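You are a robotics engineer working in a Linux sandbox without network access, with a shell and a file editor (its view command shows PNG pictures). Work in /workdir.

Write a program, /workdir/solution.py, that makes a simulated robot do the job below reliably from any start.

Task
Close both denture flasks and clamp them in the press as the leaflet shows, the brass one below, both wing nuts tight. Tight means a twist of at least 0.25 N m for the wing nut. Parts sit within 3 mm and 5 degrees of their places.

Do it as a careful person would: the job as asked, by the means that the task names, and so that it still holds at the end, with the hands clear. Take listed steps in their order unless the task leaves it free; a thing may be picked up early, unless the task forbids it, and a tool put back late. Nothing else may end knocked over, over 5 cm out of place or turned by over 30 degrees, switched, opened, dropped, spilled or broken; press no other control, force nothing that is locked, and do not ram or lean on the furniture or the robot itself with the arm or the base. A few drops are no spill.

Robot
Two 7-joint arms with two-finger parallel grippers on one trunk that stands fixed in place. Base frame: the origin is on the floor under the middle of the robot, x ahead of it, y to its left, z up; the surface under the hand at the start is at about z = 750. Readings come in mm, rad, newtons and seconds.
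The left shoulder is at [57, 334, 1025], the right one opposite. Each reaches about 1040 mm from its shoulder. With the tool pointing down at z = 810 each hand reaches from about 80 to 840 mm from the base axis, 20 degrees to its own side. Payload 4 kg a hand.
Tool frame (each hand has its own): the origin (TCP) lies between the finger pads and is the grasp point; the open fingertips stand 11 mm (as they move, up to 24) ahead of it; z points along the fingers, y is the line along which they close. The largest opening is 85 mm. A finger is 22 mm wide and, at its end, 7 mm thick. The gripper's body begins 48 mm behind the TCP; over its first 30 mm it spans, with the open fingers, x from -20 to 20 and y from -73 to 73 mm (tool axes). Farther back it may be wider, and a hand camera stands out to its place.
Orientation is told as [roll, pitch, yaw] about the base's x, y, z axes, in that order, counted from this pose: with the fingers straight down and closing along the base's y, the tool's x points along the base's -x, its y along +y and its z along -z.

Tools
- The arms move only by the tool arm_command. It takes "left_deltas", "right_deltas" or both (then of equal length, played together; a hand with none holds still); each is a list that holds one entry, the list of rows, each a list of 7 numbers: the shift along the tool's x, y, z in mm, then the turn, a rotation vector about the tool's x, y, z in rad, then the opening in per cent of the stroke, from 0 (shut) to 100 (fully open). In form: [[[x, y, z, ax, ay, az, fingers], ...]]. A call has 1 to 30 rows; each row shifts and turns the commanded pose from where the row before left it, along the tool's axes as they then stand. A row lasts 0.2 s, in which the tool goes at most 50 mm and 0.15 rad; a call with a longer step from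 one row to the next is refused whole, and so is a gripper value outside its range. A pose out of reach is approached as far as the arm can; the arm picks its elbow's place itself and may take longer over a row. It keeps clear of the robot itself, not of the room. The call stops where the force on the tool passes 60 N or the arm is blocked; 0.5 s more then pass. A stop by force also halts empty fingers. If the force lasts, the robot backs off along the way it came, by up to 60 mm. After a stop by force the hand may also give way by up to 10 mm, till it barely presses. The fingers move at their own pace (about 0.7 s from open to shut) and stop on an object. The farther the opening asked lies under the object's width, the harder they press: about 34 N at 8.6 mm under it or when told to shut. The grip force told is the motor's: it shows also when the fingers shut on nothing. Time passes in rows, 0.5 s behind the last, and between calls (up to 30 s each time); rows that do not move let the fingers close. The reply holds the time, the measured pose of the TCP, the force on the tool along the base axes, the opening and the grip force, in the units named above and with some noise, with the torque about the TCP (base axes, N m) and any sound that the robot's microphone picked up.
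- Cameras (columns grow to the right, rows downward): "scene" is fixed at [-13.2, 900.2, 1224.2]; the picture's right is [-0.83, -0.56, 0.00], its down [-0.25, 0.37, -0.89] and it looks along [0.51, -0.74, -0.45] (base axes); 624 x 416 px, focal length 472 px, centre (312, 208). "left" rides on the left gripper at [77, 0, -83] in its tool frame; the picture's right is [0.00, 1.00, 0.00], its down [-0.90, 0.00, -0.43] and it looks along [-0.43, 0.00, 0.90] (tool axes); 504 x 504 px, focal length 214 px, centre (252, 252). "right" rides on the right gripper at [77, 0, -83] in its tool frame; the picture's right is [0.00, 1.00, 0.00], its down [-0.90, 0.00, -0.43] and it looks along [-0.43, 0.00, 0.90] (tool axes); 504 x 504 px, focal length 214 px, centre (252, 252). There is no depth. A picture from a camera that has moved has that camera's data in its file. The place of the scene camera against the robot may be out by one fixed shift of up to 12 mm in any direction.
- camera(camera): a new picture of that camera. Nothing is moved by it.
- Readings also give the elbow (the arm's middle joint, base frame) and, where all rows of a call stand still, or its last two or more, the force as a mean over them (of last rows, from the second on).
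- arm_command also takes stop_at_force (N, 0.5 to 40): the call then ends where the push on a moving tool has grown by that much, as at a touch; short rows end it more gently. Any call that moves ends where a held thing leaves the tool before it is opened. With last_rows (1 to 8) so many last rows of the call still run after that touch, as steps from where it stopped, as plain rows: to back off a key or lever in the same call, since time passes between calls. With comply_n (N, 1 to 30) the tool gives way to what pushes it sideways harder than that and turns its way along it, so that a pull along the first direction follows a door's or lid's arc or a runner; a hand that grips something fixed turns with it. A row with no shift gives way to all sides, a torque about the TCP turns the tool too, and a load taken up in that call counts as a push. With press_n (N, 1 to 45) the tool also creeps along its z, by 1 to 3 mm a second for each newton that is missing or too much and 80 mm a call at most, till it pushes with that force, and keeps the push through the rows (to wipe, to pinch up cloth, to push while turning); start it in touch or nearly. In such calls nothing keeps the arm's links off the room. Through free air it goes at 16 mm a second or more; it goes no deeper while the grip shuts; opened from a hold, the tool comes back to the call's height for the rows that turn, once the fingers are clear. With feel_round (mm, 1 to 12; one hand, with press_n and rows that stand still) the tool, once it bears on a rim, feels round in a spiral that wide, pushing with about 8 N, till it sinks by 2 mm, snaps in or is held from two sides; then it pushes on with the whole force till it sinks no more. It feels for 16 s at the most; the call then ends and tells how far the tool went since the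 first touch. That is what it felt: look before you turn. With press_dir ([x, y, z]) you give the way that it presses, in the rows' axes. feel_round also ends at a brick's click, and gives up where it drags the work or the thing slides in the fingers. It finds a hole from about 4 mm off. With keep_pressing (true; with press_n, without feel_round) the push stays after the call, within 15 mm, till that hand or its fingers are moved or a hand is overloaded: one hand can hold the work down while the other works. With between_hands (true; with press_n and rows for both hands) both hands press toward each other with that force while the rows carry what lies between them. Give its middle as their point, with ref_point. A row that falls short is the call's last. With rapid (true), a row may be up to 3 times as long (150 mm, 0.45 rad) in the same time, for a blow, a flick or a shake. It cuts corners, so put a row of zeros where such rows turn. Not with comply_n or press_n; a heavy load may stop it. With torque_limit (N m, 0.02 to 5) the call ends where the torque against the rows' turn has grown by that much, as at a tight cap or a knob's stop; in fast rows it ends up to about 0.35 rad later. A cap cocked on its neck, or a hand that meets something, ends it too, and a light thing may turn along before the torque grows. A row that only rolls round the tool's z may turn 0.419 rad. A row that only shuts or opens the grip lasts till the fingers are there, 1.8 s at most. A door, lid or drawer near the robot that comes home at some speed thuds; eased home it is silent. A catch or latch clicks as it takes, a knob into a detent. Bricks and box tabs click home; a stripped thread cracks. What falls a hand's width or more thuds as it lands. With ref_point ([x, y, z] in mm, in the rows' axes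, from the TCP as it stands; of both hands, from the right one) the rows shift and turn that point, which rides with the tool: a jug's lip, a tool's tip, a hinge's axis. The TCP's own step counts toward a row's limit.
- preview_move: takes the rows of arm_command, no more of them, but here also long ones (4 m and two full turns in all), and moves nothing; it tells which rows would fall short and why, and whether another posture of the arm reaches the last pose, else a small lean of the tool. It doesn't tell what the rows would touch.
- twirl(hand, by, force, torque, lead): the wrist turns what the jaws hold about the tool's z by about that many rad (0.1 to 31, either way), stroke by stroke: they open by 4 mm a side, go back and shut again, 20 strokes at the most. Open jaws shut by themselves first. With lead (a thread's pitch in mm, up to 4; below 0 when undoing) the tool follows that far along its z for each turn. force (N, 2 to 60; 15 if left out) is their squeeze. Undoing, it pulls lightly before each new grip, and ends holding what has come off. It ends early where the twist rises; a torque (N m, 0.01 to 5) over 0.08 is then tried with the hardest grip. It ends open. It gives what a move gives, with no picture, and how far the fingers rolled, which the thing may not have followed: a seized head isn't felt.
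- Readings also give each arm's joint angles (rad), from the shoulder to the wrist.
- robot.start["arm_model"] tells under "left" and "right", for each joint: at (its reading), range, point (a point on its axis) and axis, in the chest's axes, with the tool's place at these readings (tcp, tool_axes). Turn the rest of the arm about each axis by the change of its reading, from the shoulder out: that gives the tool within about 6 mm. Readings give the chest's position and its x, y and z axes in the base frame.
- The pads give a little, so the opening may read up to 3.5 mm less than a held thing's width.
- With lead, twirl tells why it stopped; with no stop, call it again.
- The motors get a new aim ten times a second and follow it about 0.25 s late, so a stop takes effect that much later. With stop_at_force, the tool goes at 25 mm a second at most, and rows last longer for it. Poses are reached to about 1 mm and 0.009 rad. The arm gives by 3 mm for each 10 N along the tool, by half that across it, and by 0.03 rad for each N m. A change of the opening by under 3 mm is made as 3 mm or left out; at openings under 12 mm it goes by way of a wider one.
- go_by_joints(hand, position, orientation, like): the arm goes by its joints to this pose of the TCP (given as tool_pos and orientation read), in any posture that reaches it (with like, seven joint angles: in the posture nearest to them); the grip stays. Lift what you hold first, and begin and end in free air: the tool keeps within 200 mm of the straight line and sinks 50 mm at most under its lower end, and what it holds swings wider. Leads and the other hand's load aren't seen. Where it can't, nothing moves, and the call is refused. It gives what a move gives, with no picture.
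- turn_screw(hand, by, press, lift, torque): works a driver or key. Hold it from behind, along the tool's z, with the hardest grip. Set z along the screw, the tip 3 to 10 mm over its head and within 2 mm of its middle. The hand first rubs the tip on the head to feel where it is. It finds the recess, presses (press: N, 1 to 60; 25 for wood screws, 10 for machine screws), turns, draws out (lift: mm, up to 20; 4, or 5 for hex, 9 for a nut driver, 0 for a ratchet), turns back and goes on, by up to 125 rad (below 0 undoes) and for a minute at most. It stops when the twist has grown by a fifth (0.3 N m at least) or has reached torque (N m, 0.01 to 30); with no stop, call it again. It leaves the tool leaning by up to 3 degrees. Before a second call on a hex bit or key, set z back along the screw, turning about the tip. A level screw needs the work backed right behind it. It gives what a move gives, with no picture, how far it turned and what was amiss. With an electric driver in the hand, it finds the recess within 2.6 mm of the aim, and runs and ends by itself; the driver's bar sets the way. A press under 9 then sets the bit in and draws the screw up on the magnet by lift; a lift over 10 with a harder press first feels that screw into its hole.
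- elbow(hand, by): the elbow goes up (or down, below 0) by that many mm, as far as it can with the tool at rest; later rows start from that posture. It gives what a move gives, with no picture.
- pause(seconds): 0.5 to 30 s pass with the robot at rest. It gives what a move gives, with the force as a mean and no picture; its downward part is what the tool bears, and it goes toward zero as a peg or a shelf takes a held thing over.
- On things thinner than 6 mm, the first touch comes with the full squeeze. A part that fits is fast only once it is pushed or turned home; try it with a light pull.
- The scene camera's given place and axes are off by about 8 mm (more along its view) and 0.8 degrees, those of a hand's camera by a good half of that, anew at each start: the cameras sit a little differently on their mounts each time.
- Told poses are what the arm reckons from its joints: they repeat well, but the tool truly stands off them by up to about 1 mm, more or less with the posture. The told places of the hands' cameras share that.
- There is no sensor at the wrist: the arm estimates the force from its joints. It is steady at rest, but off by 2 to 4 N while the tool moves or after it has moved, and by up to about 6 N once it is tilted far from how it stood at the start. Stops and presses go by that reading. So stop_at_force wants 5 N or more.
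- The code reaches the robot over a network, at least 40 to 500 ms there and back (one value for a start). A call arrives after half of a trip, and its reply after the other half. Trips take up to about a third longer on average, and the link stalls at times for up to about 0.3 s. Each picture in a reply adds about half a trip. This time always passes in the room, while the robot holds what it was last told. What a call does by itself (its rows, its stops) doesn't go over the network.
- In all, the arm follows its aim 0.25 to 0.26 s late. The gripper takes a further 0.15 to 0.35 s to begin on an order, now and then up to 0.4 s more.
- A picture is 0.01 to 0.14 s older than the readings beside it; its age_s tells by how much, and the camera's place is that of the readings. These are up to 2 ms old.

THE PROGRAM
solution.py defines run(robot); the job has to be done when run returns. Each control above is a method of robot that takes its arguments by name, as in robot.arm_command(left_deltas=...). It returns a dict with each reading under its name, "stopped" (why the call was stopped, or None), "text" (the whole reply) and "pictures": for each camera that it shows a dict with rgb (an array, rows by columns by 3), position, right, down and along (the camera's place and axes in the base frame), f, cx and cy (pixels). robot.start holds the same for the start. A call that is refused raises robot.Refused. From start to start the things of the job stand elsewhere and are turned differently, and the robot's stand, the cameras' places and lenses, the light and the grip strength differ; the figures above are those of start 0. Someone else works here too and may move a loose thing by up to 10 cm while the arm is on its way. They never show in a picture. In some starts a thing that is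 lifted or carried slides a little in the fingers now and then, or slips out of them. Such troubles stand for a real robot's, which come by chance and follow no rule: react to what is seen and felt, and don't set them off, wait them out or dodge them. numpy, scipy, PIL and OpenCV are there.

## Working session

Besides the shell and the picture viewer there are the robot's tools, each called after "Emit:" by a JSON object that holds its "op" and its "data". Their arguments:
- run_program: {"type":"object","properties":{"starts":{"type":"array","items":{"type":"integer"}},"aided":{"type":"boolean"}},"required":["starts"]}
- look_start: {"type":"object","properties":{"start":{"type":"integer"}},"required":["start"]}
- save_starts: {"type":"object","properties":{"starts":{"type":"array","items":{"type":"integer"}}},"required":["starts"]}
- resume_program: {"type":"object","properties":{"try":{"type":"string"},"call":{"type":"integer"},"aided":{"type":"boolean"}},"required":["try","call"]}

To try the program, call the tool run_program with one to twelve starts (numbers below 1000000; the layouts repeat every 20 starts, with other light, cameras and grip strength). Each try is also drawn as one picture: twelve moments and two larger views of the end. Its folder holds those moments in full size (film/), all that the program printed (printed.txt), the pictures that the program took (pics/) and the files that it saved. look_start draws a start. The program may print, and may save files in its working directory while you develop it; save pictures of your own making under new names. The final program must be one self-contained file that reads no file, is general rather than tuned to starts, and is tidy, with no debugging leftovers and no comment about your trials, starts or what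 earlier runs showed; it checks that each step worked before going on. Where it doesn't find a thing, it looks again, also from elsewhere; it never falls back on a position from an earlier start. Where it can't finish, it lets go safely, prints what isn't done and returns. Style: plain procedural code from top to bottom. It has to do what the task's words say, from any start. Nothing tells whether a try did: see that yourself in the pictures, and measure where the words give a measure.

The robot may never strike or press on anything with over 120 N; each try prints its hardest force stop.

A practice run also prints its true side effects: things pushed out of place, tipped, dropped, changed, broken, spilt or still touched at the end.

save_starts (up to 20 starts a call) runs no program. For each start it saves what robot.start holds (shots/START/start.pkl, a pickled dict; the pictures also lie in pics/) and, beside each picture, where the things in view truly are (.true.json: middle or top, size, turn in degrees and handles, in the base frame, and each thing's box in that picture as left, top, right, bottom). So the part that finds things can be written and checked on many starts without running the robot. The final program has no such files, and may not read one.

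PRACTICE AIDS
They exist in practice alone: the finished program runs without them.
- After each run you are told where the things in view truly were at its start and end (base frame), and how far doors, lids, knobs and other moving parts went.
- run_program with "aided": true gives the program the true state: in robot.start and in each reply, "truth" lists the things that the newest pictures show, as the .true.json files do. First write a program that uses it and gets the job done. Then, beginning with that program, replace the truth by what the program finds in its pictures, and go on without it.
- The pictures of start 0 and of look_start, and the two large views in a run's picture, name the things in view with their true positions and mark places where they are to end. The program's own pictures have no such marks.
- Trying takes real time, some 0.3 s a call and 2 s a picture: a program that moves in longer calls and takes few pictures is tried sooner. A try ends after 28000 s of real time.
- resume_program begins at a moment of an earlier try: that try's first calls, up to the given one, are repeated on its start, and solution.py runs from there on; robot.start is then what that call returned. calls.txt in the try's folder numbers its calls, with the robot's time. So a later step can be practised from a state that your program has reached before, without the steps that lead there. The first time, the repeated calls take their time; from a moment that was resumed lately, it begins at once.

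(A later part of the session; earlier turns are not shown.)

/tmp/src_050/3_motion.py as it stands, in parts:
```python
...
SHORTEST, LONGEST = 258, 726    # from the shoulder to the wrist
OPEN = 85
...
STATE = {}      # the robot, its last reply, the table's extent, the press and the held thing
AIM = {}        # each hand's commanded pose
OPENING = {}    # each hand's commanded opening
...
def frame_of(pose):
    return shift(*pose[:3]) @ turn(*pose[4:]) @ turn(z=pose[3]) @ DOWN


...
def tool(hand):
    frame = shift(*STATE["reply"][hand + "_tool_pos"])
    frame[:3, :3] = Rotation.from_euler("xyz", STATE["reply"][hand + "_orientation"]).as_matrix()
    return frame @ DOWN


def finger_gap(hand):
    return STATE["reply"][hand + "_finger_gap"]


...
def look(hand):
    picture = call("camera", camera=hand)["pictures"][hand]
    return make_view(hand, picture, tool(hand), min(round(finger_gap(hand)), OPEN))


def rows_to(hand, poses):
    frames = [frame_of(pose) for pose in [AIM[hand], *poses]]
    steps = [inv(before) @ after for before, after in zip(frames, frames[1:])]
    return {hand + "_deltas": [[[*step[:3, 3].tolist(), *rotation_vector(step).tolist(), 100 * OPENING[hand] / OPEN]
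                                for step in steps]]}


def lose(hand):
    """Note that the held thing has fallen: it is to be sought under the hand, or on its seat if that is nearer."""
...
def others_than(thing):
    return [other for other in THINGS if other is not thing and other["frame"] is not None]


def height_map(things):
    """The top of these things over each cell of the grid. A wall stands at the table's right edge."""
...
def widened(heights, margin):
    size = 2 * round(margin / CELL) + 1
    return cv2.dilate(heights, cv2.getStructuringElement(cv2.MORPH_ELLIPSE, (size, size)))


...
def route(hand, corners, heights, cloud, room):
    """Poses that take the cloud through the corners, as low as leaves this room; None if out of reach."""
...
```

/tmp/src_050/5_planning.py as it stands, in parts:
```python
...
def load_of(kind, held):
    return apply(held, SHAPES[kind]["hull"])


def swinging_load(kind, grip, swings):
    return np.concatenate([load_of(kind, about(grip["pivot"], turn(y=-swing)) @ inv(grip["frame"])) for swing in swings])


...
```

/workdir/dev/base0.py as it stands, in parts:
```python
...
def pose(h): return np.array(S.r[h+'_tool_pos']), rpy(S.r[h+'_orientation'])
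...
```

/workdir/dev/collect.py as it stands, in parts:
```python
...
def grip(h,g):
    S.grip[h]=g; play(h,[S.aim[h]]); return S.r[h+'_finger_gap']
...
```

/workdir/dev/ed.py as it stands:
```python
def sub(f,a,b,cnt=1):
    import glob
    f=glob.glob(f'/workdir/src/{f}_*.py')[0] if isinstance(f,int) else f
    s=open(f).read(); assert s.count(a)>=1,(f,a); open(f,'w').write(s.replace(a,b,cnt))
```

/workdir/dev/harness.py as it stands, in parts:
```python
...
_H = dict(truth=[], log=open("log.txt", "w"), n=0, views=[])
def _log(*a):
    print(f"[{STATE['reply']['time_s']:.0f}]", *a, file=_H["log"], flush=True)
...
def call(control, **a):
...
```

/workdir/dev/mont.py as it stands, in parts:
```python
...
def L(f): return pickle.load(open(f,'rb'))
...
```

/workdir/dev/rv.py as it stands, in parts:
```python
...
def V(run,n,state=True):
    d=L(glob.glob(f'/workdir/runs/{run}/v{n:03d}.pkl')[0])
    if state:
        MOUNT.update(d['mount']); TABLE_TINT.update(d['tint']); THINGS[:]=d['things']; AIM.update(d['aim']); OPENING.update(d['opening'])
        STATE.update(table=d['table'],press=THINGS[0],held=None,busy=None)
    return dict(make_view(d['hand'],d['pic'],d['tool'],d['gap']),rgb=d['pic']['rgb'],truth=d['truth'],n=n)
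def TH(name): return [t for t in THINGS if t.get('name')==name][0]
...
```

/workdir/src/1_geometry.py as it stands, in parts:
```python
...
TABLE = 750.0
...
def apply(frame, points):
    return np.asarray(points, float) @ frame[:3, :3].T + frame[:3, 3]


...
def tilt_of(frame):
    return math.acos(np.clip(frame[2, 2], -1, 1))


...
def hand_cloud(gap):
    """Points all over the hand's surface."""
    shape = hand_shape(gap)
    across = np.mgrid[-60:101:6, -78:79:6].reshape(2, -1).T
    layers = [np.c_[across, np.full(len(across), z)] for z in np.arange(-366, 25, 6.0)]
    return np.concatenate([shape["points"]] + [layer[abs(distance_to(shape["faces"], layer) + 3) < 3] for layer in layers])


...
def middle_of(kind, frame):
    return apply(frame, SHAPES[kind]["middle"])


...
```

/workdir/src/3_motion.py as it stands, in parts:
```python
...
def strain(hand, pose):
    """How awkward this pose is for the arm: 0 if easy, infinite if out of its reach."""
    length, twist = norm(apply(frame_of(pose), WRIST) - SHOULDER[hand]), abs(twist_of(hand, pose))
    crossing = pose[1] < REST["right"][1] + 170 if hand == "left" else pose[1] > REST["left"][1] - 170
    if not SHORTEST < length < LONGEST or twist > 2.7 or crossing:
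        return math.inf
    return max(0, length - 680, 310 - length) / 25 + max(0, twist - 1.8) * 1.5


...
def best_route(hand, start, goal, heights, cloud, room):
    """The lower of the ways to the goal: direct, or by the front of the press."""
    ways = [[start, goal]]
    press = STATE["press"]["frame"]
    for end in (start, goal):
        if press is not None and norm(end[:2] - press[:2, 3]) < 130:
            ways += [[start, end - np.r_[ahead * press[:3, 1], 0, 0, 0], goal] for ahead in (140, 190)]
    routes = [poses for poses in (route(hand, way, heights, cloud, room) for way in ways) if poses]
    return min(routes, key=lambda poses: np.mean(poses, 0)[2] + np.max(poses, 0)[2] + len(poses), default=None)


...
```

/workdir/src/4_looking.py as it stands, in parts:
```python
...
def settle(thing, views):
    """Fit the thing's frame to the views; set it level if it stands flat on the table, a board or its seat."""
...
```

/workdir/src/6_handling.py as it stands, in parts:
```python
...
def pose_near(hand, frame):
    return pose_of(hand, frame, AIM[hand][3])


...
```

```bash
cd /workdir; grep -c ELBOW runs/049*/log.txt runs/05*/log.txt | grep -v ":0"; awk '$3=="right" && $1>955 && $1<1005' runs/051_start114/joints.txt | cut -c1-130; awk '/== second nut/{f=1} f' runs/051_start114/log.txt | grep -v "refit\|twist_nut\|MOVED" | cut -c1-150 | sed -n 25,42p; grep find_press runs/051_start114/log.txt; cat runs/05*/joints.txt runs/049*/joints.txt | awk '$3=="right"{b=int($12/10)*10; c[b]++} END{for(k in c) print k,c[k]}' | sort -n | head -14 | tr '\n' ';'
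```

```text
runs/051_start114/log.txt:7
966.2 ar right 1.038 0.276 1.255 1.773 -0.269 1.293 0.023 129.9 -230.9 1427.9 420.1 -310.3 1030.3 -1.3 -0.7 -0.1
971.2 ar right 1.164 0.963 0.517 1.192 -0.265 1.253 0.878 203.0 -13.1 1261.8 425.8 79.1 816.8 -0.6 -2.6 0.6
974.8 ar right 1.141 1.026 0.49 1.213 -0.267 1.194 0.892 216.0 -4.3 1239.8 427.3 68.4 773.9 0.2 0.7 -0.6
976.1 ar right 1.143 1.025 0.492 1.215 -0.265 1.192 0.89 215.9 -4.1 1241.1 427.3 68.5 774.5 1.0 0.0 0.5
977.9 ar right 1.143 0.991 0.494 1.199 -0.251 1.239 0.887 212.0 -11.1 1253.0 426.9 69.5 798.1 -0.1 -1.5 -1.5
982.8 ar right -0.37 1.328 -1.08 2.035 -1.021 -0.04 2.58 436.2 -485.2 1131.0 425.8 48.5 806.4 1.3 2.0 0.4
984.0 ar right -0.37 1.33 -1.07 2.033 -1.019 -0.03 2.58 436.8 -484.9 1130.9 425.7 47.6 803.9 -0.1 2.4 0.5
985.5 ar right -0.363 1.342 -1.065 2.028 -1.005 -0.037 2.581 439.0 -483.0 1125.9 425.9 46.9 796.7 0.0 3.1 0.3
986.6 ar right -0.363 1.332 -1.054 2.023 -1.005 -0.021 2.58 438.1 -483.0 1130.0 428.1 44.7 797.0 -0.1 3.6 2.0
988.0 ar right -0.367 1.295 -1.038 2.042 -1.004 0.014 2.564 434.1 -483.0 1145.0 419.9 40.3 804.2 0.9 0.3 2.3
989.0 ar right -0.367 1.297 -1.031 2.039 -1.004 0.028 2.564 433.9 -482.9 1144.0 419.7 40.6 804.3 0.9 -0.8 2.6
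990.4 ar right -0.37 1.257 -1.005 2.053 -0.995 0.084 2.545 428.0 -482.1 1159.9 411.1 35.0 811.7 1.1 1.8 2.2
996.4 ar right 0.316 0.143 0.312 1.765 -0.049 1.239 -0.253 121.0 -315.9 1440.9 418.9 -311.3 1029.3 -0.2 -1.0 0.6
999.5 go right 1.033 0.272 1.246 1.775 -0.265 1.29 0.014 129.2 -232.7 1428.0 420.1 -309.7 1029.4 -0.5 0.2 0.2
[987]    ELBOW [438.1, -483.0, 1130.0]
[988]    stop {} stopped in row 4 (right hand): the arm was blocked (upper arm on something outside); the commanded pose is now
[988]    ELBOW [434.1, -483.0, 1145.0]
[988] TROUBLE stopped in row 4 (right hand): the arm was blocked (upper arm on something outside) v124 ['move_part', 'set_aside', 'release', 'back_off
[989]    ELBOW [433.9, -482.9, 1144.0]
[990]    stop {} stopped in row 5 (right hand): the arm was blocked; the commanded pose is now the measured one
[990]    ELBOW [428.0, -482.1, 1159.9]
[990] TROUBLE stopped in row 5 (right hand): the arm was blocked v124 ['attempt', 'let_go', 'back_off', 'move', 'command']
[990] let_go done 
[1036] take_stock second nut err[ 0.4 -0.9 -0. ] y0 t3/0 
[1036] look_again err[ 0.2 -0.8 -0. ] y0 t0/0 cpu6
[1051] inspect == second nut v133 ok s0.57 m0.55 err[-0.1 -0.4  0. ] y0 t0/0 
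[1051] choose left cost0.6 w21 pick[424.9  60.6 778.7   2.7  -0.    0. ] put[583.8 -11.8 961.7   2.6   0.    0. ] 
[1058] settle v134 s0.57 err[-0.1 -0.4  0. ] y1 t0/0 
[1065] see_held v135 s0.43/0.44 gap20.8 fz-0.8 slid[ 0.4  1.3 -0.1] rot[-0.2  0.1 -0.5] err[-0.2 -1.   0.4] y1 t0/0 z25.4 
[1071] see_held v136 s0.42/0.44 gap20.8 fz-0.2 slid[ 0.1  0.7 -0.2] rot[-0.3 -0.1  0.2] err[-0.  -1.1  0.8] y-0 t0/0 z196.8 
[1074] see_held v137 s0.55/0.55 gap20.8 fz4.1 slid[-0.3  0.5 -0.3] rot[-0.3 -0.3  0.2] err[-0.2 -0.9  0.1] y-0 t1/0 z183.1 
[1080]    stop {'press_n': 8, 'feel_round': 3, 'press_dir': [-0.0, -0.0019999986666669333, 0.9999980000006666]} stopped in row 2 (left hand): it sank 
[85] find_press err[-0.5 -0.6 -0. ] y0 t0/0 s[0.76, 0.79, 0.78, 0.77] table [ 288. -540.  994.  672.] cpu8
-480 7;-380 1;-370 8;-360 1;-350 4;-340 1;-330 53;-320 4;-310 14;-300 19;-290 41;-280 10;-270 10;-260 92;
```

```bash
cd /workdir; for f in runs/0[345]*/joints.txt; do awk -v f=${f:5:13} '$3=="right" && $12<-345{if($12<m){m=$12;l=$0}} END{if(m) print f,l}' $f; done | cut -c1-140; grep -h "choose right" runs/0[345]*/log.txt | python3 -c "
import sys,re
import numpy as np
for l in sys.stdin:
    m=re.search(r'pick\[(.*?)\] put\[(.*?)\]',l)
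    if not m: continue
    a,b=(np.array(s.split(),float) for s in m.groups())
    if max(a[4],b[4])>0.45: print(l.split()[0],a,b)
" | sort -u | head -30
```

```text
035_start29/j 842.3 ar right -0.058 0.757 -1.042 1.419 0.653 1.335 0.646 343.9 -355.1 1334.0 500.8 -91.4 955.5 1.5 -1.0 -0.4
036_start25/j 1162.0 ar right -0.421 0.182 -0.56 1.742 0.103 1.239 -0.421 124.0 -364.9 1439.0 419.2 -310.6 1030.7 0.4 0.1 0.1
038_start54/j 1029.6 ar right -0.635 0.232 -0.843 1.726 0.182 1.26 -0.513 130.0 -391.0 1435.0 419.6 -309.8 1031.8 -1.6 -0.4 -0.4
038_start59/j 885.6 ar right -0.719 0.265 -0.965 1.728 0.225 1.269 -0.553 133.9 -405.0 1431.9 418.8 -310.0 1030.7 -1.6 0.6 -0.4
044_start53/j 416.2 ar right -0.127 0.503 0.11 0.592 -0.183 2.047 -1.983 260.9 -361.1 1392.8 542.3 -375.5 1230.0 0.2 0.5 -2.0
044_start55/j 1239.6 ar right -0.449 0.19 -0.595 1.733 0.11 1.25 -0.436 126.1 -368.9 1439.0 419.9 -310.6 1031.4 0.7 0.9 0.3
044_start61/j 569.3 ar right -0.377 0.4 -0.38 0.703 -0.04 2.054 -2.731 208.2 -395.0 1412.8 489.0 -360.9 1256.9 1.6 1.6 -1.5
044_start75/j 1188.8 ar right -0.435 0.194 -0.583 1.733 0.113 1.25 -0.433 127.1 -368.0 1438.0 420.6 -310.6 1030.4 0.2 0.2 -2.0
049_start65/j 1057.0 ar right -0.527 0.208 -0.696 1.73 0.134 1.253 -0.464 128.1 -378.2 1437.0 419.6 -309.2 1030.7 -0.7 -0.9 -1.9
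050_start79/j 1311.2 ar right -0.541 0.209 -0.719 1.73 0.143 1.255 -0.473 128.1 -379.1 1437.0 419.5 -309.4 1031.3 1.0 1.0 -0.8
050_start82/j 1395.8 ar right -0.483 0.194 -0.634 1.738 0.12 1.243 -0.44 126.1 -372.1 1438.0 419.6 -311.0 1029.9 1.2 0.9 0.7
050_start95/j 1002.9 ar right -0.311 0.173 -0.431 1.738 0.079 1.246 -0.398 123.8 -357.1 1439.9 419.5 -310.3 1030.7 0.2 -0.6 0.6
051_start102/ 853.8 ar right -0.59 0.216 -0.777 1.731 0.157 1.257 -0.487 127.2 -384.1 1437.0 418.6 -309.5 1032.0 0.5 -1.5 -0.9
051_start105/ 831.1 ar right -0.492 0.197 -0.649 1.735 0.124 1.246 -0.442 125.9 -372.9 1438.2 420.4 -310.5 1030.8 -0.6 1.5 0.3
051_start109/ 981.9 ar right -0.059 0.773 -1.087 1.398 0.686 1.377 0.778 348.9 -356.1 1330.0 501.6 -88.9 962.0 2.7 -0.9 0.2
051_start114/ 982.8 ar right -0.37 1.328 -1.08 2.035 -1.021 -0.04 2.58 436.2 -485.2 1131.0 425.8 48.5 806.4 1.3 2.0 0.4
[124] [ 4.125e+02  3.470e+01  7.759e+02 -1.700e+00  8.000e-01 -1.000e-01] [380.7 159.3 748.1  -0.8  -1.7  -1.7]
[253] [ 5.959e+02 -2.632e+02  7.886e+02 -5.700e+00 -1.000e-01  5.000e-01] [ 6.384e+02 -2.267e+02  7.340e+02 -4.700e+00  2.500e+00 -1.000e-01]
[351] [ 5.463e+02 -2.863e+02  7.834e+02 -3.400e+00 -2.000e-01 -8.000e-01] [ 629.3 -269.3  742.6   -3.9    1.7    1.7]
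[427] [ 4.080e+02  1.356e+02  7.920e+02 -4.000e+00 -6.000e-01 -5.000e-01] [449.3  30.7 748.1  -3.9   1.7   1.7]
[594] [ 3.926e+02  1.500e+01  7.741e+02 -1.900e+00  3.000e-01 -1.000e-01] [ 4.015e+02  1.850e+01  7.799e+02 -3.900e+00  6.000e-01  6.000e-01]
[612] [430.4  40.1 784.3  -1.6   0.8  -0. ] [380.9 159.5 750.1  -0.8  -1.7  -1.6]
[665] [ 4.828e+02  1.005e+02  7.748e+02 -4.600e+00  1.000e-01  0.000e+00] [ 4.250e+02  1.057e+02  7.742e+02 -1.900e+00  9.000e-01 -5.000e-01]
[919] [394.4 207.1 783.6  -2.4   0.   -0. ] [ 4.290e+02  7.430e+01  7.745e+02 -1.700e+00  1.000e+00 -2.000e-01]
[956] [ 4.265e+02  6.960e+01  7.748e+02 -1.600e+00 -2.000e-01 -0.000e+00] [430.   43.  777.   -1.6   1.    0. ]
```

```bash
cd /workdir; cat > /tmp/t.py <<'E'
exec(open('/workdir/dev/rv.py').read())
import re
def cands(hand,start,goal,heights,cloud,room):
    press=STATE['press']['frame']; d=np.r_[press[:3,1],0,0,0]
    ways=[[start,goal]]+[[start,goal-a*d,goal] for a in (140,190)]+[[start,goal-a*d,goal-90*d,goal-45*d,goal] for a in (140,190,240)]
    return [route(hand,w,heights,cloud,room) for w in ways]
for r in sorted(glob.glob('runs/051*')):
    r=r[5:]; txt=open(f'runs/{r}/log.txt').read()
    for m in re.finditer(r'inspect == (\w+ (?:bottom|ring|lid)) v\d+ ok.*\n.*choose (\w+) .*\n.*settle.*\n(?:.*stop.*\n)?.*see_held v(\d+).*\n.*see_held v(\d+)',txt):
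        a=L(f'runs/{r}/v{int(m[3]):03d}.pkl'); hand=m[2]; V(r,int(m[4])); t=TH(m[1]); goal=AIM[hand]; start=a['aim'][hand]
        load=load_of(t['kind'],t['held']); grip=t['grip']
        if grip['by_ear'] and (tilt_of(t['held']@grip['frame'])>.07 or t['colour']=='brass'): load=swinging_load(t['kind'],grip,(0,.5,1,1.5))
        H=widened(np.maximum(height_map(others_than(t)),TABLE+45),12)
        cs=cands(hand,start,goal,H,np.r_[hand_cloud(grip['width']),load],10)
        best=min((c for c in cs[:3] if c),key=lambda p:np.mean(p,0)[2]+np.max(p,0)[2]+len(p),default=None)
        rel=(inv(STATE['press']['frame'])@frame_of(goal))
        if t['kind']!='bottom' and np.max(best,0)[2]-goal[2]>35: print(r[4:],m[1],hand,f'goal{goal[2]:.0f} at{rel[:2,3].round()} x{rel[:2,0].round()}',*[('*' if c is best else '')+(f'({np.max(c,0)[2]:.0f} n{len(c)})' if c else '-') for c in cs])
E
python3 /tmp/t.py
```

```text
start100 brass ring left goal853 at[ 0. 50.] x[ 1. -0.] *(980 n34) (981 n49) (982 n54) (981 n53) (982 n58) (982 n63)
start100 brass lid left goal976 at[  0. -55.] x[-0.  1.] (1083 n17) *(1067 n33) (1067 n40) (1067 n37) (1067 n44) (1067 n50)
start100 alloy lid right goal934 at[  0. -55.] x[-0.  1.] *(972 n30) (972 n46) (972 n52) (972 n50) (972 n56) (972 n61)
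start101 brass ring left goal852 at[ 1. 51.] x[1. 0.] (980 n35) (980 n47) *(907 n52) (980 n51) (907 n56) (865 n60)
start102 brass lid left goal976 at[-0. 17.] x[-0.  1.] (1083 n18) (1063 n30) *(1026 n35) (1063 n34) (1026 n39) (976 n45)
start102 alloy ring left goal914 at[ 1. 50.] x[ 1. -0.] (980 n14) (980 n27) *(969 n33) (980 n31) (969 n37) (961 n43)
start103 brass ring left goal853 at[ 0. 50.] x[1. 0.] *(980 n33) (981 n48) (981 n54) (981 n52) (981 n58) (981 n63)
start103 brass lid left goal976 at[0. 2.] x[0. 1.] *(1049 n21) (1067 n36) (1067 n42) (1067 n40) (1067 n46) (1067 n52)
start103 alloy lid right goal935 at[ -0. -55.] x[0. 1.] *(974 n35) (975 n51) (975 n57) (975 n55) (975 n61) (974 n66)
start104 brass ring left goal853 at[ 0. 51.] x[ 1. -0.] (979 n31) (980 n45) *(981 n51) (980 n49) (981 n55) (970 n60)
start104 brass lid left goal976 at[0. 1.] x[-0.  1.] (1083 n17) *(1067 n29) (1067 n35) (1067 n33) (1067 n39) (1065 n45)
start104 alloy ring right goal915 at[ 0. 49.] x[-1.  0.] *(980 n21) (980 n37) (980 n43) (980 n41) (980 n47) (980 n52)
start104 alloy lid right goal934 at[ -1. -56.] x[0. 1.] *(971 n33) (971 n49) (971 n55) (971 n53) (971 n59) (971 n65)
start105 brass lid left goal976 at[  1. -55.] x[-0.  1.] (1067 n15) (1026 n30) *(1018 n36) (1026 n34) (1018 n40) (976 n46)
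start105 alloy lid right goal932 at[ -0. -56.] x[0. 1.] *(970 n33) (971 n49) (971 n56) (971 n53) (971 n60) (971 n65)
start107 brass ring left goal853 at[ 0. 51.] x[1. 0.] *(980 n32) (981 n48) (981 n54) (981 n52) (981 n58) (981 n63)
start108 brass ring left goal854 at[ 0. 51.] x[1. 0.] (981 n27) (929 n37) *(902 n42) (929 n41) (902 n46) (865 n51)
start108 alloy lid right goal934 at[  1. -55.] x[-0.  1.] *(971 n34) (971 n49) (971 n55) (971 n53) (971 n59) (970 n64)
start109 brass ring left goal853 at[ 1. 50.] x[ 1. -0.] *(980 n32) (981 n48) (981 n54) (981 n52) (981 n58) (981 n63)
start109 brass lid left goal976 at[  0. -55.] x[-0.  1.] *(1083 n20) (1083 n39) (1083 n46) (1083 n43) (1083 n50) (1083 n56)
start109 alloy lid right goal935 at[  0. -56.] x[-0.  1.] *(973 n31) (975 n48) (976 n54) (975 n52) (976 n58) (976 n64)
start113 brass ring left goal854 at[ 2. 51.] x[ 1. -0.] (982 n41) (982 n54) *(930 n59) (982 n58) (930 n63) (924 n68)
start113 brass lid left goal976 at[ 0. 21.] x[-0.  1.] (1063 n19) *(1067 n30) (1067 n35) (1067 n34) (1067 n39) (1067 n45)
start113 alloy ring left goal915 at[ 0. 50.] x[-1.  0.] (980 n31) (981 n42) *(981 n46) (981 n46) (981 n50) -
start114 brass ring left goal854 at[ 1. 50.] x[1. 0.] (1013 n33) (981 n44) *(981 n48) (981 n48) (981 n52) (981 n57)
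start114 alloy lid right goal933 at[  1. -56.] x[-0.  1.] *(971 n29) (972 n44) (972 n51) (972 n48) (972 n55) (933 n60)
```

```bash
cd /workdir; cat > /tmp/t.py <<'E'
exec(open('/workdir/dev/rv.py').read())
import re
def cands(hand,start,goal,heights,cloud,room,c):
    press=STATE['press']['frame']; d=np.r_[press[:3,1],0,0,0]; s=np.r_[press[:3,0],0,0,0]; s=s*np.sign((start-goal)@s)
    ways=[[start,goal]]+[[start,goal-a*d,goal] for a in (140,190)]+[[start,goal-a*d+b*s,goal-a*d,goal] for a,b in ((110,130),(140,130),(170,130))]
    return [route(hand,w,heights,cloud,room) for w in ways]
for r in sorted(glob.glob('runs/051*')):
    r=r[5:]; txt=open(f'runs/{r}/log.txt').read()
    for m in re.finditer(r'inspect == (\w+ (?:bottom|ring|lid)) v\d+ ok.*\n.*choose (\w+) .*\n.*settle.*\n(?:.*stop.*\n)?.*see_held v(\d+).*\n.*see_held v(\d+)',txt):
        a=L(f'runs/{r}/v{int(m[3]):03d}.pkl'); hand=m[2]; V(r,int(m[4])); t=TH(m[1]); goal=AIM[hand]; start=a['aim'][hand]
        load=load_of(t['kind'],t['held']); grip=t['grip']
        if grip['by_ear'] and (tilt_of(t['held']@grip['frame'])>.07 or t['colour']=='brass'): load=swinging_load(t['kind'],grip,(0,.5,1,1.5))
        H=widened(np.maximum(height_map(others_than(t)),TABLE+45),12); c=middle_of(t['kind'],t['held'])
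        cs=cands(hand,start,goal,H,np.r_[hand_cloud(grip['width']),load],10,c)
        best=min((c for c in cs[:3] if c),key=lambda p:np.mean(p,0)[2]+np.max(p,0)[2]+len(p),default=None)
        edge=lambda ps:min(apply(frame_of(p),c)[0] for p in ps)-STATE['table'][0,0]
        if np.max(best,0)[2]-goal[2]>35: print(r[9:],m[1],f'g{goal[2]:.0f}',*[('*' if c_ is best else '')+(f'({np.max(c_,0)[2]:.0f} n{len(c_)} e{edge(c_):.0f})' if c_ else '-') for c_ in cs])
E
python3 /tmp/t.py
```

```text
100 brass bottom g838 (990 n29 e126) (923 n38 e124) *(923 n42 e74) (923 n38 e126) (923 n39 e124) (923 n43 e94)
100 brass ring g853 *(980 n34 e263) (981 n49 e123) (982 n54 e73) (924 n49 e153) (865 n52 e123) (865 n56 e93)
100 brass lid g976 (1083 n17 e264) *(1067 n33 e124) (1067 n40 e74) (1026 n36 e154) (1026 n40 e124) (1026 n45 e94)
100 alloy lid g934 *(972 n30 e264) (972 n46 e124) (972 n52 e74) (934 n46 e154) (934 n50 e124) (934 n55 e94)
101 brass bottom g837 (989 n34 e70) *(924 n42 e70) (924 n46 e70) (924 n43 e70) (924 n44 e70) (924 n47 e70)
101 brass ring g852 (980 n35 e273) (980 n47 e134) *(907 n52 e84) (924 n46 e152) (865 n49 e122) (865 n53 e92)
102 brass bottom g838 (990 n37 e41) *(924 n42 e41) (924 n45 e41) (924 n45 e41) (924 n46 e41) (924 n47 e41)
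102 brass lid g976 (1083 n18 e317) (1063 n30 e200) *(1026 n35 e150) (1026 n29 e229) (1023 n33 e200) (976 n38 e170)
102 alloy ring g914 (980 n14 e281) (980 n27 e159) *(969 n33 e110) (924 n34 e169) (914 n36 e140) (914 n39 e110)
103 brass bottom g838 (989 n35 e86) *(924 n43 e86) (925 n47 e61) (924 n45 e86) (924 n47 e86) (924 n50 e81)
103 brass ring g853 *(980 n33 e251) (981 n48 e111) (981 n54 e61) (924 n48 e141) (866 n51 e111) (866 n55 e81)
103 brass lid g976 *(1049 n21 e284) (1067 n36 e144) (1067 n42 e94) (1026 n36 e174) (976 n40 e144) (1014 n45 e114)
103 alloy lid g935 *(974 n35 e252) (975 n51 e112) (975 n57 e62) (935 n51 e139) (935 n55 e109) (935 n59 e79)
104 brass bottom g838 (990 n19 e87) *(925 n23 e87) (925 n26 e81) (924 n29 e87) (925 n29 e87) (925 n30 e87)
104 brass ring g853 (979 n31 e269) (980 n45 e130) *(981 n51 e80) (924 n45 e160) (865 n48 e130) (865 n53 e100)
104 brass lid g976 (1083 n17 e277) *(1067 n29 e163) (1067 n35 e113) (1026 n37 e192) (1026 n39 e163) (1026 n42 e133)
104 alloy ring g915 *(980 n21 e269) (980 n37 e130) (980 n43 e81) (924 n37 e145) (915 n41 e115) (915 n46 e85)
104 alloy lid g934 *(971 n33 e270) (971 n49 e131) (971 n55 e81) (934 n50 e146) (934 n53 e116) (934 n58 e86)
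105 brass bottom g838 (990 n32 e147) *(924 n39 e147) (924 n42 e109) (924 n47 e147) (924 n49 e147) (924 n52 e128)
105 brass lid g976 (1067 n15 e296) (1026 n30 e159) *(1018 n36 e110) (976 n32 e189) (976 n36 e159) (976 n41 e130)
105 alloy lid g932 *(970 n33 e294) (971 n49 e158) (971 n56 e109) (932 n50 e160) (932 n54 e130) (932 n58 e101)
106 brass bottom g838 (990 n31 e49) *(924 n36 e49) (925 n39 e49) (924 n39 e49) (924 n39 e49) (924 n42 e49)
107 brass bottom g838 (989 n38 e102) (989 n49 e91) *(925 n54 e42) (924 n54 e97) (924 n56 e67) (925 n59 e38)
107 brass ring g853 *(980 n32 e229) (981 n48 e91) (981 n54 e42) (924 n48 e98) (876 n52 e68) (865 n56 e39)
108 brass bottom g838 (989 n30 e157) *(924 n41 e157) (925 n45 e116) (924 n50 e157) (924 n52 e157) (925 n55 e132)
108 brass ring g854 (981 n27 e224) (929 n37 e166) *(902 n42 e116) (924 n37 e193) (876 n39 e163) (865 n43 e133)
108 alloy lid g934 *(971 n34 e307) (971 n49 e167) (971 n55 e117) (934 n49 e197) (934 n52 e167) (934 n57 e137)
109 brass bottom g838 (990 n31 e119) (923 n41 e110) *(923 n46 e60) (923 n41 e119) (923 n43 e95) (923 n47 e65)
109 brass ring g853 *(980 n32 e250) (981 n48 e111) (981 n54 e61) (924 n48 e124) (865 n51 e95) (865 n56 e65)
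109 brass lid g976 *(1083 n20 e250) (1083 n39 e111) (1083 n46 e61) (1033 n42 e125) (1060 n46 e95) (1066 n52 e66)
109 alloy lid g935 *(973 n31 e250) (975 n48 e111) (976 n54 e61) (935 n48 e141) (935 n52 e111) (935 n57 e81)
113 brass bottom g836 (988 n33 e117) *(924 n43 e106) (924 n47 e56) (924 n52 e117) (924 n54 e99) (924 n57 e69)
113 brass ring g854 (982 n41 e245) (982 n54 e105) *(930 n59 e55) (924 n53 e128) (865 n56 e98) (865 n60 e68)
113 brass lid g976 (1063 n19 e242) *(1067 n30 e148) (1067 n35 e98) (1061 n39 e171) (1026 n41 e141) (1026 n44 e111)
113 alloy ring g915 (980 n31 e241) (981 n42 e106) *(981 n46 e56) - - -
114 brass bottom g838 (988 n17 e136) *(924 n28 e136) (924 n32 e105) (924 n37 e136) (924 n39 e136) (924 n42 e124)
114 brass ring g854 (1013 n33 e295) (981 n44 e155) *(981 n48 e105) (930 n53 e184) (922 n55 e154) (918 n58 e124)
114 alloy lid g933 *(971 n29 e294) (972 n44 e154) (972 n51 e104) (933 n45 e184) (933 n48 e154) (933 n53 e124)
```

```bash
cd /workdir; cat > /tmp/e1.py <<'E'
exec(open('/workdir/dev/ed.py').read())
sub(3,'''    """The lower of the ways to the goal: direct, or by the front of the press."""
    ways = [[start, goal]]
    press = STATE["press"]["frame"]
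    for end in (start, goal):
        if press is not None and norm(end[:2] - press[:2, 3]) < 130:
            ways += [[start, end - np.r_[ahead * press[:3, 1], 0, 0, 0], goal] for ahead in (140, 190)]
''','''    """The lowest of the ways to the goal: direct, or round the front of the press."""
    ways, press = [[start, goal]], STATE["press"]["frame"]
    for far, near, order in ((start, goal, 1), (goal, start, -1)):
        if press is not None and norm(near[:2] - press[:2, 3]) < 130:
            aside = np.clip((far - near)[:3] @ press[:3, 0], -130, 130)
            for detour in ([(0, -140)], [(aside, -140), (0, -140)], [(aside, -170), (0, -170)]):
                ways.append([far, *[near + np.r_[press[:3, :2] @ corner, 0, 0, 0] for corner in detour], near][::order])
''')
sub(3,'''    if not SHORTEST < length < LONGEST or twist > 2.7 or crossing:
''','''    elbow_at_wall = hand == "right" and pose[4] > 0.65
    if not SHORTEST < length < LONGEST or twist > 2.7 or crossing or elbow_at_wall:
''')
E
python3 /tmp/e1.py
cat > dev/drop.py <<'E'

# ---- development only: let things fall on the way, to practise the recovery
_RNG = np.random.default_rng()
_mv0 = move
def move(hand, *poses, speed=45, turning=0.14, **options):
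    t = STATE["held"]
    if speed == 28 and t and len(poses) > 8 and t.get("drops", 0) < 1 and _RNG.random() < _DROP.get(t["kind"], 0):
        t["drops"] = t.get("drops", 0) + 1
        k = int(_RNG.integers(3, len(poses))); c0 = globals()["command"]; left = [k / 1.7 + 1]
        def cut(hand, ps, **o):
            n = int(min(left[0], len(ps) - 1)) if left[0] < len(ps) or norm(ps[-1] - poses[-1]) < 1 else None
            left[0] -= len(ps)
            if n is None: return c0(hand, ps, **o)
            ps = ps[:n + 4]; rows = rows_to(hand, ps); OPENING[hand] = min(OPEN, round(finger_gap(hand)) + 12)
            for row in rows[hand + "_deltas"][0][n:]: row[6] = 100 * OPENING[hand] / OPEN
            call("arm_command", **rows); AIM[hand] = pose_near(hand, tool(hand)) if False else np.array(ps[-1])
            look(hand); c = middle_of(t["kind"], tool(hand) @ t["held"])
            ts = [q for q in _H["truth"] if q["name"].split()[-1] == t["kind"]]
            q = min(ts, key=lambda q: norm((c - q["centre"])[:2])) if ts else None
            _log("DROP", t["name"], c.round(), "rel", apply(inv(STATE["press"]["frame"]), c).round(), q and (q["centre"], q["tilt"]))
            globals()["command"] = c0
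            lose(hand)
        globals()["command"] = cut
        try: return _mv0(hand, *poses, speed=speed, turning=turning, **options)
        finally: globals()["command"] = c0
    return _mv0(hand, *poses, speed=speed, turning=turning, **options)
_DROP = dict(bottom=0.7, ring=1, lid=0.7, bar=0.7, spring=0.6, nut=0.5)
E
cat dev/build.sh; dev/build.sh dev/harness.py dev/drop.py; rm -rf runs/00* runs/01[0-9]*
```

```text
#!/bin/bash
cd /workdir; cat src/[0-9]*.py "$@" > solution.py; python3 -c "import ast;ast.parse(open('solution.py').read())"; wc -l solution.py
1828 solution.py
```

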